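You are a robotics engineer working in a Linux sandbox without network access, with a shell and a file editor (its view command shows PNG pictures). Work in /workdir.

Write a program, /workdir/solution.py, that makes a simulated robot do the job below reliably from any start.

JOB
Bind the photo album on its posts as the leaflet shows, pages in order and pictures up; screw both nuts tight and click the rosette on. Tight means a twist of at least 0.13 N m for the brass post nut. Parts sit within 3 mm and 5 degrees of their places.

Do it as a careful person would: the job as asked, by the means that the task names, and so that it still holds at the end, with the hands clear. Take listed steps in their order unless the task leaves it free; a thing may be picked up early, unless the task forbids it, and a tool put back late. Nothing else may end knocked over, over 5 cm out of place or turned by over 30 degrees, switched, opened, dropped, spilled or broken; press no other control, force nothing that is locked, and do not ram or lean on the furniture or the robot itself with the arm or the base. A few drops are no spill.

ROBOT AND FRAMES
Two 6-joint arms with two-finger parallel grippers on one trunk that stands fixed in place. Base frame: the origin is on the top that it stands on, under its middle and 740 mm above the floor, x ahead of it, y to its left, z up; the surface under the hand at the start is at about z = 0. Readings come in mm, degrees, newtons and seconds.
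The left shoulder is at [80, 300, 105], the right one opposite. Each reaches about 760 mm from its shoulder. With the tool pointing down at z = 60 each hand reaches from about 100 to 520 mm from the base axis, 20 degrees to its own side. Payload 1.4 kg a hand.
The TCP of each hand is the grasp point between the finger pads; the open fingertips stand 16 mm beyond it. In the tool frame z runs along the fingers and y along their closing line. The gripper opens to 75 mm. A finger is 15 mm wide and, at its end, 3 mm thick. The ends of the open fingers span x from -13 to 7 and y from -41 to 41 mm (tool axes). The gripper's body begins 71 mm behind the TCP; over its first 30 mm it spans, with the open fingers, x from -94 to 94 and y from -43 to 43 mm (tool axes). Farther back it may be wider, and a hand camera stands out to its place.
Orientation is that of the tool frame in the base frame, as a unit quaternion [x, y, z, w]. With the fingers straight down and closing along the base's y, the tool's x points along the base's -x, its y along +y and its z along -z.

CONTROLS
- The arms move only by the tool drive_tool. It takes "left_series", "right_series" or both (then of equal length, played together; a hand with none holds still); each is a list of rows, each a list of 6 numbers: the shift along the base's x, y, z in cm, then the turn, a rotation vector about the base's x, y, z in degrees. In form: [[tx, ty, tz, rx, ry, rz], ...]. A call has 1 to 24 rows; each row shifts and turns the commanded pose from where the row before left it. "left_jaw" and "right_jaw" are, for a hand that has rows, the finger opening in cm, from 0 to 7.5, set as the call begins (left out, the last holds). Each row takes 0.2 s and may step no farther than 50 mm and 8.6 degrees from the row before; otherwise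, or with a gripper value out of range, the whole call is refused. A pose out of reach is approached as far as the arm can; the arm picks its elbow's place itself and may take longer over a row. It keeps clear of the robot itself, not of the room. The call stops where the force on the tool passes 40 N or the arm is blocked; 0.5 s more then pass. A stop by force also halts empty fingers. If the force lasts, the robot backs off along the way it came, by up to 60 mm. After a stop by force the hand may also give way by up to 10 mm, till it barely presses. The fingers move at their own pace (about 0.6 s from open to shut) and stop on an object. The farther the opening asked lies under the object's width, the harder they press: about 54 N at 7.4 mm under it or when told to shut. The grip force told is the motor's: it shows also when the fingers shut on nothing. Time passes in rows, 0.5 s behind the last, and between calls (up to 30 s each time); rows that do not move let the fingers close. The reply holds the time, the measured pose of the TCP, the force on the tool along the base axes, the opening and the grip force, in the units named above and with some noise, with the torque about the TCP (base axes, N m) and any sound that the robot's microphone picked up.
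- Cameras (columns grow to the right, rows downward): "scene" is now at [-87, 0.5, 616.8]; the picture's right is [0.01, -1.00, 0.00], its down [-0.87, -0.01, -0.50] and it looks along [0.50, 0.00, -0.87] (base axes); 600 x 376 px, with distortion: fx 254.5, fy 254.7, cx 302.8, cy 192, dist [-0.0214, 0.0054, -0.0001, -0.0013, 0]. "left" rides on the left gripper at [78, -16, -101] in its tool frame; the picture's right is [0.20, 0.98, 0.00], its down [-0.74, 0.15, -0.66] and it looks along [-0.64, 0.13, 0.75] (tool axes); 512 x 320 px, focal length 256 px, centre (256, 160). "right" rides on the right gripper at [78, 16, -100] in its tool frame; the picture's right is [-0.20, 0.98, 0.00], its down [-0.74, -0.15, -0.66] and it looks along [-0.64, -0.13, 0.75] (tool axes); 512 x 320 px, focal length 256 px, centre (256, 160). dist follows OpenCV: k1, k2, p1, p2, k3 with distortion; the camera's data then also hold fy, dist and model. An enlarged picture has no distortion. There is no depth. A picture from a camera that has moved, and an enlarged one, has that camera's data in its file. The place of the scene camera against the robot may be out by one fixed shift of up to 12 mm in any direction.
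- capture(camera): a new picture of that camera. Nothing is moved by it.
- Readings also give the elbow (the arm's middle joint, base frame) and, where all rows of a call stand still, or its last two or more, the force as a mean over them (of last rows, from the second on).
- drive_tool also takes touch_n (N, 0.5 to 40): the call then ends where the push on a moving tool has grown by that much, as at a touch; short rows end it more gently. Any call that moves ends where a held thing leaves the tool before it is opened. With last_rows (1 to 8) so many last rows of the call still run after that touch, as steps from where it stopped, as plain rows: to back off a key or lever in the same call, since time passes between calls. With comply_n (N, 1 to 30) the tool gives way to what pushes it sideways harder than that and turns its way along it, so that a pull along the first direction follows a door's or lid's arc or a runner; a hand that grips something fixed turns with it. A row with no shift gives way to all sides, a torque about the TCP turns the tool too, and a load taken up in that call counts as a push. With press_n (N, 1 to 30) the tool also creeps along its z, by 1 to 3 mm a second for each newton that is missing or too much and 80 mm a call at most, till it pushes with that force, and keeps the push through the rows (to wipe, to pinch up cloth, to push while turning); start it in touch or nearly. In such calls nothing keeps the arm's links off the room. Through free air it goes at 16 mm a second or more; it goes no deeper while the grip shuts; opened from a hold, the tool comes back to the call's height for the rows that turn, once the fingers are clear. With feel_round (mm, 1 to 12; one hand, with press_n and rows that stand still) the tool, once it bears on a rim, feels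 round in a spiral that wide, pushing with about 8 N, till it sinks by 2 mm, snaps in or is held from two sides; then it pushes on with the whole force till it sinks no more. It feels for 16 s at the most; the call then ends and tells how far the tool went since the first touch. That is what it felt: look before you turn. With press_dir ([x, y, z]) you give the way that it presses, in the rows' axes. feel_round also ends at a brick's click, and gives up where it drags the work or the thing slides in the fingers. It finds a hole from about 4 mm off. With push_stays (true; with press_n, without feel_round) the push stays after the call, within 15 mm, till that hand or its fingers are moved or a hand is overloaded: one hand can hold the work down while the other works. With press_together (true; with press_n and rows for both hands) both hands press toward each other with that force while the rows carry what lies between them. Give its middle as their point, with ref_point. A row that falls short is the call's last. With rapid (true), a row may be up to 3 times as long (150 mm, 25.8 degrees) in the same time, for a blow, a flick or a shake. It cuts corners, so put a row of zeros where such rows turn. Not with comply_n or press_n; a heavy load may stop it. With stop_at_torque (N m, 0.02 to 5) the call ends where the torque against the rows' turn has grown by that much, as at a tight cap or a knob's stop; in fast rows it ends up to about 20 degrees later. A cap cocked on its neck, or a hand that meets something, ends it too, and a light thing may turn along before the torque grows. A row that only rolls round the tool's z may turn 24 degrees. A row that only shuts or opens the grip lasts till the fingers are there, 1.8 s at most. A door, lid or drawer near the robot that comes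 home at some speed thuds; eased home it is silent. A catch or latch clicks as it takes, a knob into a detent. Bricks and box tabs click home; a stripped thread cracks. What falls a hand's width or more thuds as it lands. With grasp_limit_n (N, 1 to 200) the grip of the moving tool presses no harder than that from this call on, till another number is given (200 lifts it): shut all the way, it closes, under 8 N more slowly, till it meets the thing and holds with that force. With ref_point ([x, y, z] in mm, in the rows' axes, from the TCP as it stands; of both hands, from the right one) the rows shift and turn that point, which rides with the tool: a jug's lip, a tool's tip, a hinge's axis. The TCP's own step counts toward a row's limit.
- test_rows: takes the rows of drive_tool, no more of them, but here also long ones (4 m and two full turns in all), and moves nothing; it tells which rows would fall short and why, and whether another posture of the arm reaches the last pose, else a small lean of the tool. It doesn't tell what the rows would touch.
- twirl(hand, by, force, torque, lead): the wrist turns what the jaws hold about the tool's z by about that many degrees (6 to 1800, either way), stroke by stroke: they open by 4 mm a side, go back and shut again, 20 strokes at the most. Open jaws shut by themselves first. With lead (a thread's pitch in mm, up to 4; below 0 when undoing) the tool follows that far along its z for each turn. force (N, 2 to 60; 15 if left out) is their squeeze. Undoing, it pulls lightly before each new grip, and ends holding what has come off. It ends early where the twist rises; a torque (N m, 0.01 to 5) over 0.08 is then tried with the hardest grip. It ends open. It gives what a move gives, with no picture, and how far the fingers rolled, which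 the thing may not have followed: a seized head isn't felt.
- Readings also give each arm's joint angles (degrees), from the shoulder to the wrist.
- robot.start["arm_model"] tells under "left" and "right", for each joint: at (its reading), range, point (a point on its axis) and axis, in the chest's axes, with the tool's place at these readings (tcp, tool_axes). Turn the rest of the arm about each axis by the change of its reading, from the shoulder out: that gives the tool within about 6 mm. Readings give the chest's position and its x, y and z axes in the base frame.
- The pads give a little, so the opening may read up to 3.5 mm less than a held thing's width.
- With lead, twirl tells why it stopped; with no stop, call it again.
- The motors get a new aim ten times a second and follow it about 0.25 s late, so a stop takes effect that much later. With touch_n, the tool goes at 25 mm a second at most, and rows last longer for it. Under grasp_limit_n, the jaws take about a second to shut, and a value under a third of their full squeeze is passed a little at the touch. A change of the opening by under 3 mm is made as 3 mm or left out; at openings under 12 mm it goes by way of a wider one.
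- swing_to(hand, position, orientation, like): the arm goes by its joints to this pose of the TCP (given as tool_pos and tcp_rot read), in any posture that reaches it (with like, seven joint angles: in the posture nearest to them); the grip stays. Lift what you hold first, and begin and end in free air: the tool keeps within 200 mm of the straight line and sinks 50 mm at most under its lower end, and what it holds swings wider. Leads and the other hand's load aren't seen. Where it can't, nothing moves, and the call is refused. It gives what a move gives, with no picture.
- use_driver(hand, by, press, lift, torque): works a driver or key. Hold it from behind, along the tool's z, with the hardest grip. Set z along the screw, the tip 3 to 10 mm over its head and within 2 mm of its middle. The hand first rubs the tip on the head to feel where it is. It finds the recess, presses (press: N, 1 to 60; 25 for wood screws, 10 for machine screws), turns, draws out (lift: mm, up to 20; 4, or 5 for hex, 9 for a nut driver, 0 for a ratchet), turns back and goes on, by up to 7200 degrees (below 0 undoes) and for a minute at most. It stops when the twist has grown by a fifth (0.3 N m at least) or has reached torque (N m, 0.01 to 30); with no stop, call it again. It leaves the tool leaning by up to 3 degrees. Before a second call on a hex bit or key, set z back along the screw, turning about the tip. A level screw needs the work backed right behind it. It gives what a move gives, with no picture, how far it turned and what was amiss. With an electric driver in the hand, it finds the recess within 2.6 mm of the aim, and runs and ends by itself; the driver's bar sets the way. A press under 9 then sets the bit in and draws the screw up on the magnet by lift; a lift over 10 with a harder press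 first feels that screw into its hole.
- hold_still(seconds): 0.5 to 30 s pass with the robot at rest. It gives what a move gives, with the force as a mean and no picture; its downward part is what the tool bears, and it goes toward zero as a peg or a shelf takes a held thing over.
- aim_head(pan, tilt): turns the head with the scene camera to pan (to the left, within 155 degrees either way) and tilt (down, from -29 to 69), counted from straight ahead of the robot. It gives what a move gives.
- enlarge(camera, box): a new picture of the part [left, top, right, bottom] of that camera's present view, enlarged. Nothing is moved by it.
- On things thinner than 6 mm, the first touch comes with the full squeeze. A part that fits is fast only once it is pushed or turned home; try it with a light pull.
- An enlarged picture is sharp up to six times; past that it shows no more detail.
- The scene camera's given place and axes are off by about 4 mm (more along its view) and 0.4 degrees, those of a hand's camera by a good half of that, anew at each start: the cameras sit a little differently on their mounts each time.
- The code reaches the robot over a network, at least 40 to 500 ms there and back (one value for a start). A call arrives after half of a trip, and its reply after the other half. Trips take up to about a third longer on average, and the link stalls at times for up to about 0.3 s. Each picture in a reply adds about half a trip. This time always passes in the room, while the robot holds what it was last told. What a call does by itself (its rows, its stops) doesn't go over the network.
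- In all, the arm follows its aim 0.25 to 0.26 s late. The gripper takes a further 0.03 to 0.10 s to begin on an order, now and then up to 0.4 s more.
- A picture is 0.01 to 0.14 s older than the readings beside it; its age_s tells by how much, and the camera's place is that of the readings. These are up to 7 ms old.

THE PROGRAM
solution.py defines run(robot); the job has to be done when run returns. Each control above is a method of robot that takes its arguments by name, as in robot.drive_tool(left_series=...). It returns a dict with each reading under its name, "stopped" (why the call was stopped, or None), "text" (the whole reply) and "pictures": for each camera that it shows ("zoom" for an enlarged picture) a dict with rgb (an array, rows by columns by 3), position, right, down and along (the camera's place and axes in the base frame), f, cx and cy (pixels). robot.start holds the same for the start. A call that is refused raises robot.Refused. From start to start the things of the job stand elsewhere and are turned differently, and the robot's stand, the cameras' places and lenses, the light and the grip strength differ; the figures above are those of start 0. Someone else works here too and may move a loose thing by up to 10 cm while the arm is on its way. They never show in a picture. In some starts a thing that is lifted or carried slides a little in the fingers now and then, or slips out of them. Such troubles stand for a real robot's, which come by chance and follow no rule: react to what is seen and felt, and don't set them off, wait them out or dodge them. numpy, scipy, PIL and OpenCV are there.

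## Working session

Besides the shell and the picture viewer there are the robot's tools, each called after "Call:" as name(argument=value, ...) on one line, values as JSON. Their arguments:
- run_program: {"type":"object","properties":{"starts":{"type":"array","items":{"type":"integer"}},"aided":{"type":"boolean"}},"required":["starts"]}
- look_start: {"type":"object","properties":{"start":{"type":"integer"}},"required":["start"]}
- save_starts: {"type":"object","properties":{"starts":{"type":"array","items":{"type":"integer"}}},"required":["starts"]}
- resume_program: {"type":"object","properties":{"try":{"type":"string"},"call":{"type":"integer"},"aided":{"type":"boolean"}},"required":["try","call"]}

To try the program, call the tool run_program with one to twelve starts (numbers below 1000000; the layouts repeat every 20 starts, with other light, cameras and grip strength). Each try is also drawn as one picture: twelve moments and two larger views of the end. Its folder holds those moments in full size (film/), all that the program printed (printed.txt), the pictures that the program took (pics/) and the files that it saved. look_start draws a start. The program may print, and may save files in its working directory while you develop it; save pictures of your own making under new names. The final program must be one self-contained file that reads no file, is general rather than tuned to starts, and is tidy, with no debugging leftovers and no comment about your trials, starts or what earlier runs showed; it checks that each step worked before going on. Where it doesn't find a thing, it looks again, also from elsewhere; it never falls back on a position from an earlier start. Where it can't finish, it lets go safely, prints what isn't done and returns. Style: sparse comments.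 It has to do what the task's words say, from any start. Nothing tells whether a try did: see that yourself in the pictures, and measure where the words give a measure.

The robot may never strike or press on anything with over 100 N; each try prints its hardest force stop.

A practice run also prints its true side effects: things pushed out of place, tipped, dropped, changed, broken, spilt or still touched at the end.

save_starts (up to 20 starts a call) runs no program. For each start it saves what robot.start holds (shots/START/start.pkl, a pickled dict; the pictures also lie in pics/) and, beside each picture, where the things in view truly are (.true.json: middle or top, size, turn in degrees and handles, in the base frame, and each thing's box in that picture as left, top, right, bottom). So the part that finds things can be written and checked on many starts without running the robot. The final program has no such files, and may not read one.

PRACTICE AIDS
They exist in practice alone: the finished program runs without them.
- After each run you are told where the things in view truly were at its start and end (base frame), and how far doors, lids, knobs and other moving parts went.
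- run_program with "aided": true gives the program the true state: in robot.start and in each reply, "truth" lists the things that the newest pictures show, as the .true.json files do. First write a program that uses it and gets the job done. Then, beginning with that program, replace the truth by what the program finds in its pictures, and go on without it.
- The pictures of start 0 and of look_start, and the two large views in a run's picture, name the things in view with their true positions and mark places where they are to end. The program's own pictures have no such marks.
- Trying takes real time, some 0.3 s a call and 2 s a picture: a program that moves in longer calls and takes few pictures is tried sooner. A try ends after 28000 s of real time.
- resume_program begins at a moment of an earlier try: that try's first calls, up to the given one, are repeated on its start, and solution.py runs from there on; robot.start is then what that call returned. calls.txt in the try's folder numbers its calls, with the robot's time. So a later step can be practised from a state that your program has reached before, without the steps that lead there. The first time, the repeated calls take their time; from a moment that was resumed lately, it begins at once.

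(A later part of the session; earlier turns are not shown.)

View /tmp/m.png

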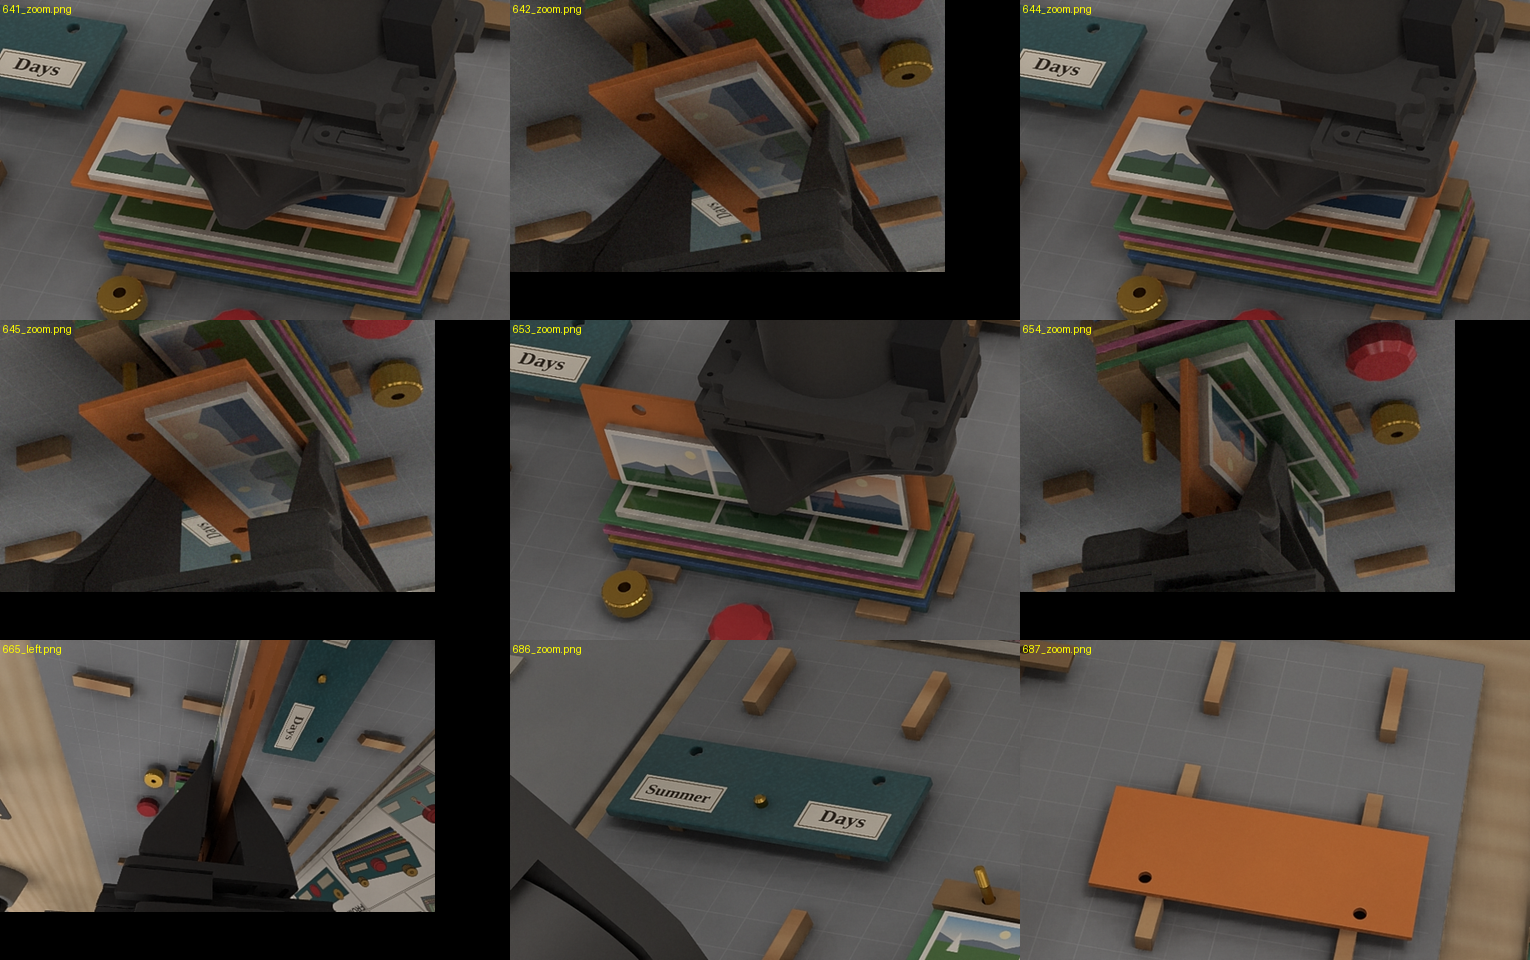

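```bash
cd /workdir && cmp solution.py /tmp/final_070.py && echo same && wc -l src/*.py && ls runs | tail -15
```

```text
same
   103 src/1_geom.py
   489 src/2_vision.py
   385 src/3_arm.py
   213 src/4_job.py
   294 src/5_flat.py
   264 src/6_round.py
   303 src/7_fit.py
     6 src/9_run.py
   133 src/dev.py
  2190 total
067_start224
068_start251
069_start251
070_start260
070_start261
070_start262
070_start264
070_start265
070_start267
070_start270
070_start271
070_start272
070_start274
070_start277
070_start278
```

```bash
cd /workdir && cat src/5_flat.py
```

```text
class Stacker(Job):
    """Threads the flat parts on the posts. The scene camera and the idle hand's camera guide each one in."""

    def seat_height(self):
        return thickness('back') + sum(thickness(t.kind) for t in self.stack)

    def place(self, kind, z):
        """The pose of a part with its holes on the posts, its underside z above that of the back cover."""
        return self.posts.T @ shift(20.0 * (kind == 'spacer'), 0, z)

    def footing(self, kind):
        """How low the fingertips may go beside the next part: to the back cover's nest, the stack, or a photo."""
        return max(RAILS - MAT, self.seat_height() + 4 * (kind == 'spacer'))

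    def grip_across(self, thing, plan, yaw, tilt, roll, offset):
        """A grip across a flat part's width that goes as deep as its surroundings allow: cost, pose on it, opening."""
        R, width, choices = spin(y=roll) @ pointing(yaw, tilt), 2 * half_width(thing.kind), []
        depth = min(4, SHOULDER - 3 - self.footing(thing.kind)) + abs(roll) * width / 200
        tips = carry(R, TIP)
        G = shift(-tips[:, 0].mean(), offset - tips[:, 1].mean(), -depth - tips[:, 2].min()) @ R
        for spare in (20, 10):
            opening = min(75, width + spare)
            rise = max(0, 0.5 - self.clearance(plan, thing.T @ G, skin(opening)))
            cost = (rise / 2 + 3 * max(0, rise - 5) + 20 / spare
                    + abs(tilt) * (0.1 if tilt < 0 else 0.3) + abs(offset) * 0.15 + abs(roll))
            choices.append((cost, shift(z=min(rise, depth + 1)) @ G, opening))
        return min(choices, key=lambda c: c[0])

    def plan_flat(self, thing):
        """The best grip with which an arm can both take a flat part and thread it, as (arm, pose on it, opening)."""
        album = [self.place(thing.kind, z) for z in (POST_TOP + 16, self.seat_height() + 6)]
        plan, choices = self.heights(thing), []
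        offsets = (0, -12, 12, -22, 22) + (() if thing.kind == 'spacer' else (-34, 34, -46, 46))
        ways = block((90, -90), (0, -10, -20, -28, 10, 20), (0, -5, 5), offsets)
        grips = [self.grip_across(thing, plan, *way) + (way[0],) for way in ways]
        for cost, G, opening, yaw in sorted(grips, key=lambda c: c[0]):
            for arm in self.arms:
                score, room, q = cost + 2 * (yaw * arm.sign > 0) - 0.005 * arm.sign * thing.p[1], 8.0, None
                best = min((c[0] for c in choices), default=np.inf)
                for T in [thing.T, shift(z=24) @ thing.T] + album:
                    if room >= 1 and score - room < best:
                        q = arm.solve(T @ G, q)
                        room = min(room, arm.room(q))
                if room >= 1 and score - room < best:
                    choices.append((score - room, arm, G, opening))
        if not choices:
            raise Trouble(f'the {thing.kind} part cannot be gripped where it lies')
        DBG.log('grips', thing.kind, choices[-1][1].side, choices[-1][0], choices[-1][2][:3, 3], heading(choices[-1][2]), 180 - lean(choices[-1][2]), choices[-1][3])  #dbg
        return choices[-1][1:]

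    def lookout(self, arm):
        """A pose from which an arm's camera has the posts in sight from its own side."""
        centre = carry(self.posts.T, (20, 0, POST_TOP - 10))
        for azimuth, elevation, distance in ((110, 25, 400), (120, 23, 400), (125, 22, 380),
                                             (125, 22, 350), (135, 21, 350), (130, 21, 320)):
            T = arm.aimed(centre, arm.sign * azimuth, elevation, distance)
            if arm.room(arm.solve(T)) > 3:
                return T
        raise Trouble(f'the {arm.side} hand cannot watch the posts')

    def watch(self, arm):
        T = self.lookout(arm)
        if apart(arm.T, T)[0] > 20:
            arm.travel(T, 75)
            arm.rest()
            self.locate(arm, arm.look())
            self.eye = Thing('camera', arm.T @ arm.seat())

    def make_way(self, arm, point):
        """Keeps the idle arm clear of work at a point: at its lookout if that is far enough, else folded away."""
        if np.linalg.norm((self.lookout(arm)[:3, 3] - point)[:2]) > 300:
            self.watch(arm)
        else:
            arm.park()

    def stereo(self, holder, points):
        watcher = self.other(holder)
        views = [self.head.look(points), watcher.look(points, 6)]
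        views[1].camera = self.eye
        for view in views:
            holder.mask(view)
        return views

    def sight_posts(self, holder):
        """Ties the watching camera to the scene camera by the album. Hidden tips are told from the top part's holes."""
        watcher = self.other(holder)
        self.eye = Thing('camera', watcher.T @ watcher.seat())
        top = self.stack[-1] if self.stack else self.back
        views = self.stereo(holder, carry(self.posts.T, block((-32, 32), (-80, 80), (top.p[2] - MAT, POST_TOP + 10))))
        for view in views:
            for nut in (t for t in self.fitted + self.rounds if t.kind == 'nut'):
                view.hide(nut.points(), 2)
        things, nested = [top, self.posts], spread((1, 1, 0.005), (0.005, 0.005, 0.5))
        Fit(views, things, {self.eye: spread(3, 0.3), top: spread(1, 0.3), self.posts: nested}, (4, 2))
        fit = Fit(views, things, {self.eye: spread(2, 0.1), top: spread(2, 1), self.posts: nested}, (1.5, 1, 1))
        DBG.log('posts', self.posts.p, heading(self.posts.T), [fit.count(self.posts, v) for v in views], 'top', between(self.place(top.kind, 0), top.T) * DEG, [fit.count(top, v) for v in views])  #dbg
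        if not all(fit.holds(self.posts, view, 12, 0.4) for view in views):
            if not all(fit.holds(top, view, 60, 0.35) for view in views):
                raise Trouble('the album is not in sight')
            lowered = shift(z=self.posts.p[2] - top.p[2]) @ level(top.T)
            self.posts.T = lowered @ inv(self.place(top.kind, 0)) @ self.posts.T

    def refind(self, arm, thing):
        """Measures a loose flat part with the hand's camera, and with the scene camera too if it is off its rails."""
        view = arm.look()
        self.locate(arm, view, thing)
        was = thing.T  #dbg
        if thing.astray:
            above = self.head.look(around(thing, 12))
            arm.mask(above)
            Fit([view, above], [thing], {thing: spread(5, 5)}, (6, 3, 1.5))
        fit = Fit([view], [thing], {thing: spread((3, 3, 1), (0.3, 0.3, 2))}, (6, 3, 1.5, 1))
        DBG.log('refind', thing.kind, between(was, thing.T) * DEG, fit.count(), fit.edges[0].holes)  #dbg
        if not fit.holds(hits=50, share=0.5):
            raise Trouble(f'the {thing.kind} part has moved')

    def pick(self, thing):
        kind = thing.kind
        for _ in range(1 + thing.astray):
            arm, G, opening = self.plan_flat(thing)
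            high = arm.within_reach(shift(z=max(20, MAT + POST_TOP + 16 - thing.p[2])) @ thing.T @ G)
            self.make_way(self.other(arm), thing.p)
            arm.travel(high, opening)
            self.refind(arm, thing)
        arm.move(shift(z=18) @ thing.T @ G)
        self.refind(arm, thing)
        arm.move(thing.T @ G, pace=8, within=1.2)
        DBG.log('at grip', between(thing.T @ G, arm.T) * DEG, arm.force)  #dbg
        if apart(arm.T, thing.T @ G)[0] > 5:
            raise Trouble(f'the fingers do not get round the {kind} part')
        if not arm.grip(thing, 2 * half_width(kind)):
            arm.jaw(opening)
            raise Trouble(f'the grip missed the {kind} part')
        if thing in self.loose:
            self.loose.remove(thing)
            self.berth = thing.T
        self.hold = inv(arm.T) @ thing.T
        arm.source = self.berth @ inv(self.hold)
        arm.slide(np.r_[0, 0, 20, 0, 0, 0], pace=10)
        arm.move(high, pace=20)
        return arm

    def in_hand(self, arm, thing):
        view = arm.look()
        thing.T = arm.T @ self.hold
        fit = Fit([view], [thing], {thing: spread(3, 3)}, (6, 3, 1.5, 1))
        DBG.log('in hand', between(arm.T @ self.hold, thing.T) * DEG, fit.count(), arm.gap)  #dbg
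        if not fit.holds(hits=40, share=0.45):
            raise Trouble(f'the {thing.kind} part is askew in the fingers')
        self.hold = inv(arm.T) @ thing.T

    def track(self, arm, thing, rough):
        """Measures the held part with both watching cameras, and corrects the hand's pose by it."""
        for _ in range(3):
            thing.T = arm.T @ self.hold
            views = self.stereo(arm, around(thing, 8))
            fit = Fit(views, [thing], {thing: spread(3, 2)}, (5, 2.5, 1.2, 1) if rough else (2.5, 1.2, 1))
            DBG.log('   track', between(arm.T @ self.hold, thing.T) * DEG, [fit.count(thing, v) for v in views], 'sd', np.sqrt(np.diag(fit.covariance(thing))) * DEG)  #dbg
            least = (15, 0.12) if rough else (30, 0.4)
            if all(fit.holds(thing, view, *least) for view in views) and fit.holds(hits=70, share=0.33):
                arm.fix = thing.T @ inv(arm.T @ self.hold) @ arm.fix
                return
            arm.rest()
            rough = True
        raise Trouble(f'the {thing.kind} part is not seen in the fingers')

    def misses(self, thing):
        """Each hole's place against its post's tip."""
        local = carry(inv(self.posts.T) @ thing.T, np.c_[holes(thing.kind), np.zeros(2)])
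        return local - np.c_[POSTS, [POST_TOP] * 2]

    def insert(self, arm, thing):
        """Lines the holes up over the tips and lowers the part in measured steps till the fingers are at the stack.
        It sways past the shoulders under the threads. Where it catches it is lifted a little and centred again."""
        aim, stride, tolerance, catches = None, 99, 0.9, 0
        for _ in range(60):
            self.track(arm, thing, abs(stride) > 8)
            miss = self.misses(thing)
            off, z = np.linalg.norm(miss[:, :2], axis=1).max(), miss[:, 2] + POST_TOP
            tips = carry(inv(self.hold), fingertips(arm.gap))[:, 2].min()
            floor = min(self.footing(thing.kind) + 2 - min(tips, 0), SHOULDER - 4.5)
            lag = 0 if aim is None or z.min() > POST_TOP + 0.5 else z.mean() - aim
            caught, on, past = lag > 2.2, z.max() < POST_TOP - 1.5, z.max() < SHOULDER - (1.8 if catches < 6 else -1)
            DBG.log('miss', miss.ravel(), lean(thing.T), arm.force, 'sent', (aim or 0) - POST_TOP, 'floor', floor - POST_TOP, 'CAUGHT' * int(caught))  #dbg
            if past and (caught or z.mean() <= floor + 2.2):
                return arm.slide(np.r_[0, 0, lag * caught, 0, 0, 0])
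            aim, gain, sway = None, 0.8, 0
            if caught:
                catches, stride = catches + 1, lag + 3.5
            elif off < (2 if on else tolerance) and z.max() < POST_TOP + 4.5 and np.ptp(z) < 3:
                if past:
                    aim = max(floor, z.mean() - 15)
                elif z.max() < POST_TOP - 3.8:
                    aim, sway = SHOULDER - 4.5, 2.0
                else:
                    aim, sway = min(z.mean(), POST_TOP + 1) - 6, 1.5 * (catches > 0)
                gain, stride = 0.6, aim - z.mean()
            else:
                height = z.mean() if on else POST_TOP + (6 if off > 2 or z.max() > POST_TOP + 10 else 2.5)
                gain, tolerance, stride = 1.0 if off > 2 else 0.8, min(tolerance + 0.1, 1.5), height - z.mean()
            centred = self.place(thing.kind, z.mean()) @ inv(self.hold)
            d = between(arm.T, centred) * [gain, gain, 1, 0.9, 0.9, gain] + np.r_[0, 0, stride, 0, 0, 0]
            if sway:
                arm.sway(d, sway, catches)
            else:
                arm.slide(d, pace=3 if abs(stride) < 8 else 5)
            if catches > 9:
                break
        raise Trouble(f'the {thing.kind} part does not go on the posts')

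    def beside(self, arm, T):
        return arm.within_reach(shift(0, 150 * arm.sign, self.posts.p[2] + POST_TOP + 35 - T[2, 3]) @ T)

    def thread(self, arm, thing):
        ready = self.place(thing.kind, POST_TOP + 16)
        arm.move(self.beside(arm, ready @ inv(self.hold)), pace=30)
        self.watch(self.other(arm))
        self.in_hand(arm, thing)
        self.sight_posts(arm)
        arm.move(ready @ inv(self.hold), pace=25)
        self.insert(arm, thing)
        arm.release()
        arm.slide(np.r_[0, 0, self.posts.p[2] + POST_TOP + 18 - thing.p[2], 0, 0, 0])

    def hanging(self, arm, kind):
        """The next part as both watching cameras see it on the posts, or None."""
        views = self.stereo(arm, carry(self.posts.T, block((-32, 32), (-80, 80), (0, POST_TOP + 10))))
        best, most = None, 0
        for z in np.arange(self.seat_height(), POST_TOP, 6):
            thing = Thing(kind, self.place(kind, z))
            fit = Fit(views, [thing], {thing: spread((1, 1, 3), (2, 1 if kind == 'spacer' else 4, 0.5))}, (4, 2, 1))
            DBG.log('hanging', z - self.seat_height(), between(self.place(kind, self.seat_height()), thing.T) * DEG, [fit.count(thing, v) for v in views])  #dbg
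            fits = fit.holds(thing, views[0], 50, 0.4) and fit.holds(hits=max(110, most), share=0.45)
            if fits and np.abs(self.misses(thing)[:, :2]).max() < 4.5 and views[0].shows(thing):
                best, most = thing, fit.count()[0]
        return best

    def tamp(self, thing):
        """Wipes a part that hangs on the posts to and fro with the shut fingertips, so that it centres and sinks."""
        arm, miss = self.nearer(self.posts), self.misses(thing)
        z = miss[:, 2] + POST_TOP
        self.watch(self.other(arm))
        spot = shift(21.5, np.clip(10 * (z[1] - z[0]), -20, 20), z.max() + thickness(thing.kind) + 5)
        T = self.posts.T @ spot @ pointing(-90 * arm.sign, -10) @ shift(2, 0, -FINGERTIP)
        arm.travel(arm.above(T), 0)
        self.locate(arm, arm.look())
        arm.move(T, within=1.5)
        toward = unit(-miss.mean(0) * [1, 1, 0])
        way = np.vstack([np.outer([0, 0, 0, 2, 4, 6, 4, 2, 0, -2, -4, -2], toward),
                         np.outer([0, 2, 4, 2, 0, -2, -4, -2, 0], np.cross(UP, toward))])
        arm.follow(np.c_[way, 0 * way], press_n=3, press_dir=[0, 0, -1])
        DBG.log('tamp', between(T, arm.T) * DEG, arm.force)  #dbg
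        arm.slide(np.r_[0, 0, 25, 0, 0, 0])
        arm.rise()
        return arm

    def seated(self, arm, kind):
        """Tells whether the next part is on the stack. One that hangs on the posts is pushed down or threaded anew."""
        for attempt in range(5):
            arm.travel(self.beside(arm, self.posts.T @ pointing(-90 * arm.sign)), 75)
            self.watch(self.other(arm))
            thing = self.hanging(arm, kind)
            if thing is None:
                return False
            height = self.misses(thing)[:, 2].max() + POST_TOP
            if height - self.seat_height() < 2.8:
                thing.T = self.place(kind, self.seat_height())
                self.stack.append(thing)
                return True
            if attempt % 2 and height > SHOULDER - 2 and lean(thing.T) < 8:
                self.placer = arm = self.pick(thing)
                self.thread(arm, thing)
            else:
                self.placer = arm = self.tamp(thing)
        raise Trouble(f'the {kind} part sticks on the posts')

    def next_part(self, kind):
        known = [t for t in self.loose if t.kind == kind]
        if not known:
            raise Trouble(f'no {kind} part is to be seen')
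        return min(known, key=lambda t: (not t.astray, t.p[0]))

    def add(self, kind):
        arm = next((arm for arm in self.arms if arm.load), None)
        if arm is None and self.disturbed:
            if self.placer and self.seated(self.placer, kind):
                return
            self.review()
        self.placer = arm = arm or self.pick(self.next_part(kind))
        self.thread(arm, arm.load)
        if not self.seated(arm, kind):
            raise Trouble(f'the {kind} part is not on the posts')
```

```bash
cd /workdir && cat src/3_arm.py
```

```text
JOINTS = [0, 1, 3, 4, 5, 6]
HAND_SEAT = np.array([4.2, 0, -1.2])
APEX = np.array([[2.0, -39.3, 17.0], [2.0, 39.3, 17.0]])
CAMERA = np.vstack([block((55, 100), (-42, 42), (-85, -135)), block((-10,), (-20, 20), (-110, -150))])
FLANKS = (block((-96, -60), (-43, 43), (-51, -101)),
          np.vstack([block((55,), (-42, 42), (-85, -135)), block((98,), (-42, 42), (-106, -135))]))
TIP = block((-7, 3.5), (0,), (16.5,))
TUCKED = np.radians([0, -15, 112, 66, 90, 0])
HOVER, CRAMPED = 98.0, 145.0


def hover(T):
    return shift(z=HOVER - T[2, 3]) @ T


def fingertips(gap):
    return np.vstack([TIP + (0, y, 0) for y in (-gap / 2, gap / 2)])


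def gripper(gap):
    """Convex pieces of a hand, in its tool frame."""
    pieces = []
    for side in (-1, 1):
        h = gap / 2
        knee = np.vstack([block((-30, 5), (h,), (-10,)), block((-28, 3), (h + 9,), (-10,))])
        tip = block((-7, 4), (h, h + 3), (17,))
        root = np.vstack([block((-60, 8), (h,), (-62,)), block((-60,), (h,), (-37,)),
                          block((-60, 3), (h + 29,), (-62, -48))])
        pieces += [np.vstack([knee, tip]) * [1, side, 1], np.vstack([knee, root]) * [1, side, 1]]
    return pieces + [block((-80, 12), (-50, 50), (-56, -95)), block((-80, -9), (-36, 36), (-95, -190))]


@lru_cache
def skin(gap):
    """Points all over a hand with its camera."""
    t = np.linspace(0, 1, 9)[:, None, None, None]
    points = [(piece[:, None] * t + piece * (1 - t)).reshape(-1, 3) for piece in gripper(gap) + list(FLANKS)]
    return np.unique(np.vstack(points).round(1), axis=0)


class Arm:
    """One arm, with a model of how its true pose differs from its readings, learnt from its camera.

    The error terms are: joint offsets (6), sag under gravity (6), the place of the arm's foot (6),
    the camera's seat on the hand (6) and the hand's seat on the wrist (3).
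    """

    def __init__(self, robot, side):
        self.robot, self.side, self.sign = robot, side, 1 if side == 'left' else -1
        model, chest = robot.start['arm_model'][side], np.array(robot.start['chest position'])
        self.zero, self.limits = np.radians(model['at'])[JOINTS], np.radians(model['range'])[JOINTS]
        self.pivots, self.axes = np.array(model['point'])[JOINTS] + chest, unit(np.array(model['axis'])[JOINTS])
        self.home = pose(model['tcp'] + chest, Rotation.from_matrix(np.array(model['tool_axes']).T).as_matrix())
        self.errors = np.r_[np.zeros(18), -HAND_SEAT, np.zeros(3), HAND_SEAT]
        self.doubt = np.diag(np.r_[np.radians([2.5] * 6 + [0, 0.1, 0.1, 0.4, 0.8, 0]), [6, 6, 3], np.radians([0.3] * 3),
                                   [2.8, 2.2, 2.8], np.radians([0.25] * 3), [1.5] * 3] ** 2)
        self.take(robot.start)
        picture = robot.start['pictures'][side]
        self.mount = inv(self.reading) @ picture_pose(picture)
        self.lens = picture['f'], np.array([picture['cx'], picture['cy']]), np.array(picture['rgb'].shape[1::-1])
        self.cast, self.fix, self.origin, self.views = np.zeros(2), np.eye(4), np.zeros(3), 0
        self.load = self.source = None

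    def take(self, reply):
        side = self.side
        self.reading = pose(reply[side + '_tool_pos'], Rotation.from_quat(reply[side + '_tcp_rot']).as_matrix())
        self.q = np.radians(reply[side + '_joint angles'])[JOINTS]
        self.gap, self.force = reply[side + '_finger_gap'], np.array(reply[side + '_force'])
        self.twist = reply[side + '_torque'][2]  #dbg
        return reply

    def chain(self, q):
        T, pivots, axes = np.eye(4), np.zeros((6, 3)), np.zeros((6, 3))
        for i in range(6):
            pivots[i], axes[i] = carry(T, self.pivots[i]), T[:3, :3] @ self.axes[i]
            R = turn(self.axes[i] * (q[i] - self.zero[i]))
            T = T @ pose(self.pivots[i] - R @ self.pivots[i], R)
        return T @ self.home, pivots, axes

    def warp(self, q, errors=None):
        """What has to be put before a read pose to give the true one."""
        errors = self.errors if errors is None else errors
        T, pivots, axes = self.chain(q)
        centres = np.vstack([(pivots[1:4] + pivots[2:5]) / 2, pivots[5], (2 * pivots[5] + T[:3, 3]) / 3])
        weights = np.array([0.015, 0.010, 0.0045, 0.004, 0.009])
        torque = np.array([(np.cross(UP, centres - pivots[i]) @ axes[i] * weights)[max(i - 1, 0):].sum()
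                           for i in range(6)])
        bent = self.chain(q + errors[:6] + errors[6:12] * (torque - [0, 8.5, 5.8, 0, 0, 0]))[0]
        foot = shift(*self.pivots[0])
        return nudge(foot, errors[12:18]) @ inv(foot) @ bent @ shift(*errors[24:27]) @ inv(T)

    def seat(self, errors=None):
        return nudge(self.mount, (self.errors if errors is None else errors)[18:24])

    @property
    def T(self):
        return self.fix @ self.warp(self.q) @ self.reading

    def learn(self, residual, noise):
        """Kalman update of the error terms from a function that gives what a measurement misses by."""
        r = residual(self.errors)
        J = np.array([(r - residual(self.errors + 1e-4 * e)) / 1e-4 for e in np.eye(len(self.errors))]).T
        gain = self.doubt @ J.T @ np.linalg.inv(J @ self.doubt @ J.T + noise)
        self.errors = self.errors + gain @ r
        self.doubt = self.doubt - gain @ J @ self.doubt
        self.origin = (self.warp(self.zero) @ self.home - self.home)[:3, 3]

    def learn_camera(self, T, cov):
        DBG.log('cam', self.side, 'miss', between(self.warp(self.q) @ self.reading, T @ inv(self.seat())) * [1, 1, 1, 57.3, 57.3, 57.3], 'sd', np.sqrt(np.diag(cov))[:3])  #dbg
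        self.learn(lambda e: between(self.warp(self.q, e) @ self.reading @ self.seat(e), T), cov + spread(0.8, 0.2))
        self.fix = T @ inv(self.warp(self.q) @ self.reading @ self.seat())
        self.views += 1

    def learn_fingers(self, views):
        """Finds the open fingertips, which stay put while the background changes, and so the camera's seat."""
        f, centre, _ = self.lens
        light = cv2.resize(np.mean([v.rgb.mean(2) for v in views], 0), None, fx=4, fy=4, interpolation=cv2.INTER_CUBIC)

        def expected(errors):
            q = carry(inv(self.seat(errors)), APEX)
            return q[:, :2] / q[:, 2:] * f + centre

        tips = []
        for u, v in (expected(self.errors) * 4).astype(int):
            patch = light[v - 64:v + 80, u - 64:u + 64]
            dark, bright = np.percentile(patch[-30:], 8), np.median(patch[:30])
            count, labels = cv2.connectedComponents((patch < 0.55 * dark + 0.45 * bright).astype(np.uint8))
            rows, columns = np.nonzero(labels == 1 + np.bincount(labels[-1], minlength=count + 1)[1:].argmax())
            if bright < 1.3 * dark or len(rows) < 500 or rows.min() < 4:
                return False
            tips.append([(u - 63.5 + columns[rows < rows.min() + 10].mean()) / 4, (v - 64 + rows.min()) / 4])
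        miss = np.array(tips) - expected(self.errors)
        DBG.log('fingers', self.side, miss.ravel())  #dbg
        if (np.abs(miss[0] - miss[1]) > (12, 4)).any():
            return False
        self.learn(lambda e: (tips - expected(e)).ravel(), np.eye(4) * 0.5 ** 2)
        return True

    def joints(self, T, q):
        """The joint angles near q that give a pose by the arm's plain geometry, or None."""
        for _ in range(30):
            at, pivots, axes = self.chain(q)
            miss = between(at, T) * [1, 1, 1, 200, 200, 200]
            if np.abs(miss).max() < 0.01:
                return q
            J = np.vstack([np.cross(axes, at[:3, 3] - pivots).T, 200 * axes.T])
            d = np.linalg.solve(J.T @ J + 20 * np.eye(6), J.T @ miss)
            q = np.clip(q + d * min(1, 0.5 / np.abs(d).max()), self.limits[:, 0] - 0.3, self.limits[:, 1] + 0.3)
        return None

    def solve(self, T, seed=None):
        """Joint readings that put the tool truly at T, or None."""
        q = np.radians([self.bearing(T[:3, 3]) * self.axes[0, 2], 15, 100, 60, 90, 0]) if seed is None else seed
        for _ in range(2):
            q = None if q is None else self.joints(inv(self.warp(q)) @ T, q)
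        return q

    def bearing(self, point):
        x, y, _ = point - self.pivots[0]
        return np.degrees(np.arctan2(y, x))

    def span(self, point):
        return np.linalg.norm((point - self.pivots[0])[:2])

    def room(self, q):
        """Degrees left to a stretched elbow or a joint limit: of the readings, or the hard one just beyond it."""
        def margin(q, beyond):
            if q is None:
                return -90.0
            return np.degrees(min(np.r_[q - self.limits[:, 0], self.limits[:, 1] - q].min() + beyond, (q[2] - 0.3) / 2))

        room = margin(q, 0)
        if room < 0:
            return room
        return min(room, margin(self.joints(shift(*-self.origin) @ self.warp(q) @ self.chain(q)[0], q), 0.035))

    def within_reach(self, T):
        """The pose, drawn in toward the arm's foot as far as that is needed."""
        inward = unit((self.pivots[0] - T[:3, 3]) * [1, 1, 0])
        for mm in range(0, 100, 8):
            if self.room(self.solve(shift(*inward * mm) @ T)) > 2.5:
                return shift(*inward * mm) @ T
        return T

    def above(self, T):
        """A pose to hover at over another: within reach, and clear of the arm's own foot."""
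        away = unit((T[:3, 3] - self.pivots[0]) * [1, 1, 0])
        return self.within_reach(shift(*away * max(0, CRAMPED - self.span(T[:3, 3]))) @ hover(T))

    def rows(self, poses):
        steps = [between(a, b) for a, b in zip([self.reading] + poses[:-1], poses)]
        return [[float(v) for v in np.r_[d[:3] / 10, np.degrees(d[3:])]] for d in steps]

    def drive(self, rows, jaw=None, **options):
        if jaw is not None:
            options[self.side + '_jaw'] = float(np.clip(jaw, 0, 75)) / 10
            self.load = None
        for i in range(0, len(rows), 24):
            reply = self.take(self.robot.drive_tool(**{self.side + '_series': rows[i:i + 24]}, **options))
            DBG.reply(self, reply)  #dbg
            if self.load and self.gap < 6:
                lost, self.load = self.load, None
                raise Trouble(f'the {lost.kind} part slipped out of the fingers')
            if reply['stopped'] or 'out of reach' in reply['text']:
                break
        return reply

    def reach(self, readings, jaw=None, **options):
        """Drives through read poses. If something holds the hand up, the command is taken back to where it got."""
        reply = self.drive(self.rows(readings), jaw, **options)
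        mm, degrees = apart(self.reading, readings[-1])
        if mm > 7 or degrees > 2.5: DBG.log('short', self.side, mm, degrees, self.force)  #dbg
        if (mm > 16 or degrees > 5) and not reply['stopped'] and 'out of reach' not in reply['text']:
            self.slide(between(readings[-1], self.reading))
            raise Trouble(f'the {self.side} hand is held up')
        return reply

    def rest(self):
        return self.take(self.robot.hold_still(seconds=0.5))

    def jaw(self, opening, **options):
        return self.drive([[0.0] * 6] * 2, opening, **options)

    def grip(self, thing, *widths):
        """Eases the tips off what they press on, shuts them and tells by the opening whether they have the part."""
        for _ in range(4):
            if self.force[2] > 9:
                self.slide(np.r_[0, 0, 1.5, 0, 0, 0])
        self.jaw(0, grasp_limit_n=40)
        DBG.log('gripped', thing.kind, self.gap, self.force)  #dbg
        if min(widths) - 4 < self.gap + 1 < max(widths) + 4:
            self.load, self.source = thing, self.T
        return self.load is thing

    def release(self):
        self.jaw(self.gap + 16)

    def rise(self):
        self.fix = np.eye(4)
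        if self.T[2, 3] < HOVER / 2:
            self.slide(np.r_[0, 0, 20, 0, 0, 0], pace=10)
        if self.T[2, 3] < HOVER - 5:
            self.move(self.above(self.T))

    def set_down(self, T):
        """Lowers what the fingers hold to a tool pose, or till it touches, and leaves it there."""
        self.move(shift(z=14) @ T, pace=20)
        self.move(shift(z=6) @ T, pace=4)
        self.slide(np.r_[0, 0, T[2, 3] - 1.5 - self.T[2, 3], 0, 0, 0], pace=2, touch_n=10)
        DBG.log('set down', between(T, self.T) * DEG, self.force)  #dbg
        self.release()
        self.rest()
        self.rise()

    def put_back(self):
        self.travel(self.above(self.source))
        self.set_down(shift(z=1) @ self.source)

    def follow(self, way, jaw=None, **options):
        """Moves the command through a series of shifts and turns (base axes), each counted from where it stands."""
        back = self.warp(self.q)[:3, :3].T
        steps = np.diff(np.vstack([way, way[-1], way[-1]]), axis=0, prepend=0)
        return self.drive(np.c_[steps[:, :3] @ back.T / 10, np.degrees(steps[:, 3:] @ back.T)].tolist(), jaw, **options)

    def slide(self, d, pace=15.0, jaw=None, **options):
        n = int(max(1, np.ceil(np.linalg.norm(d[:3]) / pace), np.ceil(np.degrees(np.linalg.norm(d[3:])) / 6)))
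        return self.follow(np.outer(np.arange(1, n + 1) / n, d), jaw, **options)

    def sway(self, d, width, phase):
        """Like `slide`, but the last millimetres down are slow and the hand swings through its line to all sides."""
        t = np.arange(1, 23) / 22
        quick, angle = np.minimum(1, 5 * t), 1.5 * np.pi * t + phase
        swing = width * np.sin(11 * np.pi * t)
        detour = np.c_[swing * np.cos(angle), swing * np.sin(angle), 6.5 * (quick - t), np.zeros((22, 3))]
        return self.follow(np.outer(quick, d) + detour)

    def move(self, T, pace=15.0, jaw=None, within=None, **options):
        """Takes the tool straight to a true pose; with `within`, corrects till it rests that near."""
        for _ in range(1 if within is None else 4):
            goal = inv(self.fix) @ T
            q = self.solve(goal, self.q)
            if q is None:
                raise Trouble('a pose is out of reach')
            d = between(self.reading, inv(self.warp(q)) @ goal)
            n = int(max(1, np.ceil(np.linalg.norm(d[:3]) / pace), np.ceil(np.degrees(np.linalg.norm(d[3:])) / 6)))
            reply = self.reach([nudge(self.reading, d * min(1, (i + 1) / n)) for i in range(n + 1)], jaw, **options)
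            mm, degrees = apart(self.T, T)
            if reply['stopped'] or within is None or (mm < within and degrees < within) or self.force[2] > 12:
                break
        return reply

    def trace(self, poses, jaw=None, catch_up=True, **options):
        """Takes the tool through true poses; without `catch_up` only by their steps, as suits a hand that is held."""
        q, readings = self.q, []
        for T in poses:
            q = self.solve(inv(self.fix) @ T, q)
            if q is None:
                raise Trouble('a pose is out of reach')
            readings.append(inv(self.warp(q)) @ inv(self.fix) @ T)
        rows = np.array(self.rows(readings))
        return self.drive((rows[1:] + catch_up * rows[0] / len(rows[1:])).tolist(), jaw, **options)

    def path(self, q):
        qs = [self.q + (q - self.q) * t for t in np.linspace(0, 1, 200)]
        poses = [self.chain(k)[0] for k in qs]
        cost = np.cumsum([0] + [max(mm / 38, degrees / 7) for mm, degrees in map(apart, poses[:-1], poses[1:])])
        n = int(np.ceil(cost[-1])) + 1
        marks = np.r_[0.5, np.ones(n - 2), 0.5].cumsum() / (n - 1) if n > 2 else np.arange(1, n + 1) / n
        low = min(poses[0][2, 3], poses[-1][2, 3])
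        shares = np.interp(marks * cost[-1], cost, np.linspace(0, 1, 200))
        poses = [self.chain(self.q + (q - self.q) * t)[0] for t in shares]
        return [shift(z=max(0, low - T[2, 3])) @ T for T in poses]

    def allows(self, poses):
        """Asks the robot whether the tool gets to the first pose and on through the others without meeting it."""
        qs = [self.solve(T) for T in poses]
        if any(q is None for q in qs):
            return False
        way = self.path(qs[0])
        way = way[::-1][::len(way) // 12 + 1][::-1] + [self.chain(q)[0] for q in qs[1:]]
        try:
            return 'fall short' not in self.robot.test_rows(**{self.side + '_series': self.rows(way)})['text']
        except self.robot.Refused:
            return False

    def sweep(self, q, jaw=None):
        """Takes the joints evenly to these readings."""
        self.fix = np.eye(4)
        for _ in range(3):
            reply = self.reach(self.path(q), jaw)
            if reply['stopped']:
                raise Trouble(f'the {self.side} arm was stopped on its way: {reply["stopped"]}')
            if apart(self.reading, self.chain(q)[0])[0] < 15 and np.abs(self.q - q).max() < 0.1:
                return
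        raise Trouble(f'the {self.side} arm does not get where it should')

    def travel(self, T, jaw=None):
        q = self.solve(T)
        if self.room(q) < 0:
            raise Trouble('a pose is out of reach')
        if (self.outward() > 40 and self.outward(q) < 30) or (self.load and not self.allows([T])):
            self.park(20)
        self.sweep(q, jaw)

    def outward(self, q=None):
        return np.degrees((self.q if q is None else q)[0]) * self.axes[0, 2] * self.sign

    def park(self, degrees=20):
        """Folds the arm over its foot, turned outward."""
        q = TUCKED.copy()
        q[0] = np.radians(degrees) * self.axes[0, 2] * self.sign
        if np.abs(self.q - q).max() < 0.05:
            return
        if np.abs(self.q - q)[1:3].max() > 0.3 and degrees > self.outward() + 25:
            self.sweep(np.r_[self.q[0] + (q[0] - self.q[0]) * 0.2, q[1:]])
        self.sweep(q)

    def look(self, points=None, most=4.0):
        """A view from this hand's camera, enlarged on the points if there are any."""
        if points is None:
            picture = self.robot.capture(camera=self.side)['pictures'][self.side]
        else:
            box = frame(self.T @ self.seat(), *self.lens, points, most)
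            picture = self.robot.enlarge(camera=self.side, box=box)['pictures']['zoom']
        self.reading = picture_pose(picture) @ inv(self.mount)
        view = View(picture, Thing('camera', self.T @ self.seat()), self.cast)
        self.mask(view, 2 if points is None else 4)
        return view

    def mask(self, view, margin=4):
        T = self.T
        foreign = np.linalg.norm(view.camera.p - carry(T, self.mount[:3, 3])) > 40
        for piece in gripper(self.gap) + [CAMERA] * int(foreign):
            view.hide(carry(T, piece), margin)

    def aimed(self, point, azimuth, elevation, distance):
        """The tool pose whose camera looks at a point from that side."""
        seat = self.seat()
        x, _, z = seat[:3, 2]
        tilt = np.degrees(np.arcsin(min(1, np.sin(np.radians(elevation)) / np.hypot(x, z))) - np.arctan2(z, -x))
        axis = (pointing(0, tilt) @ seat)[:3, 2]
        T = pointing(azimuth + 180 - np.degrees(np.arctan2(axis[1], axis[0])), tilt)
        return shift(*(point - carry(T @ seat, (0, 0, distance)))) @ T
```

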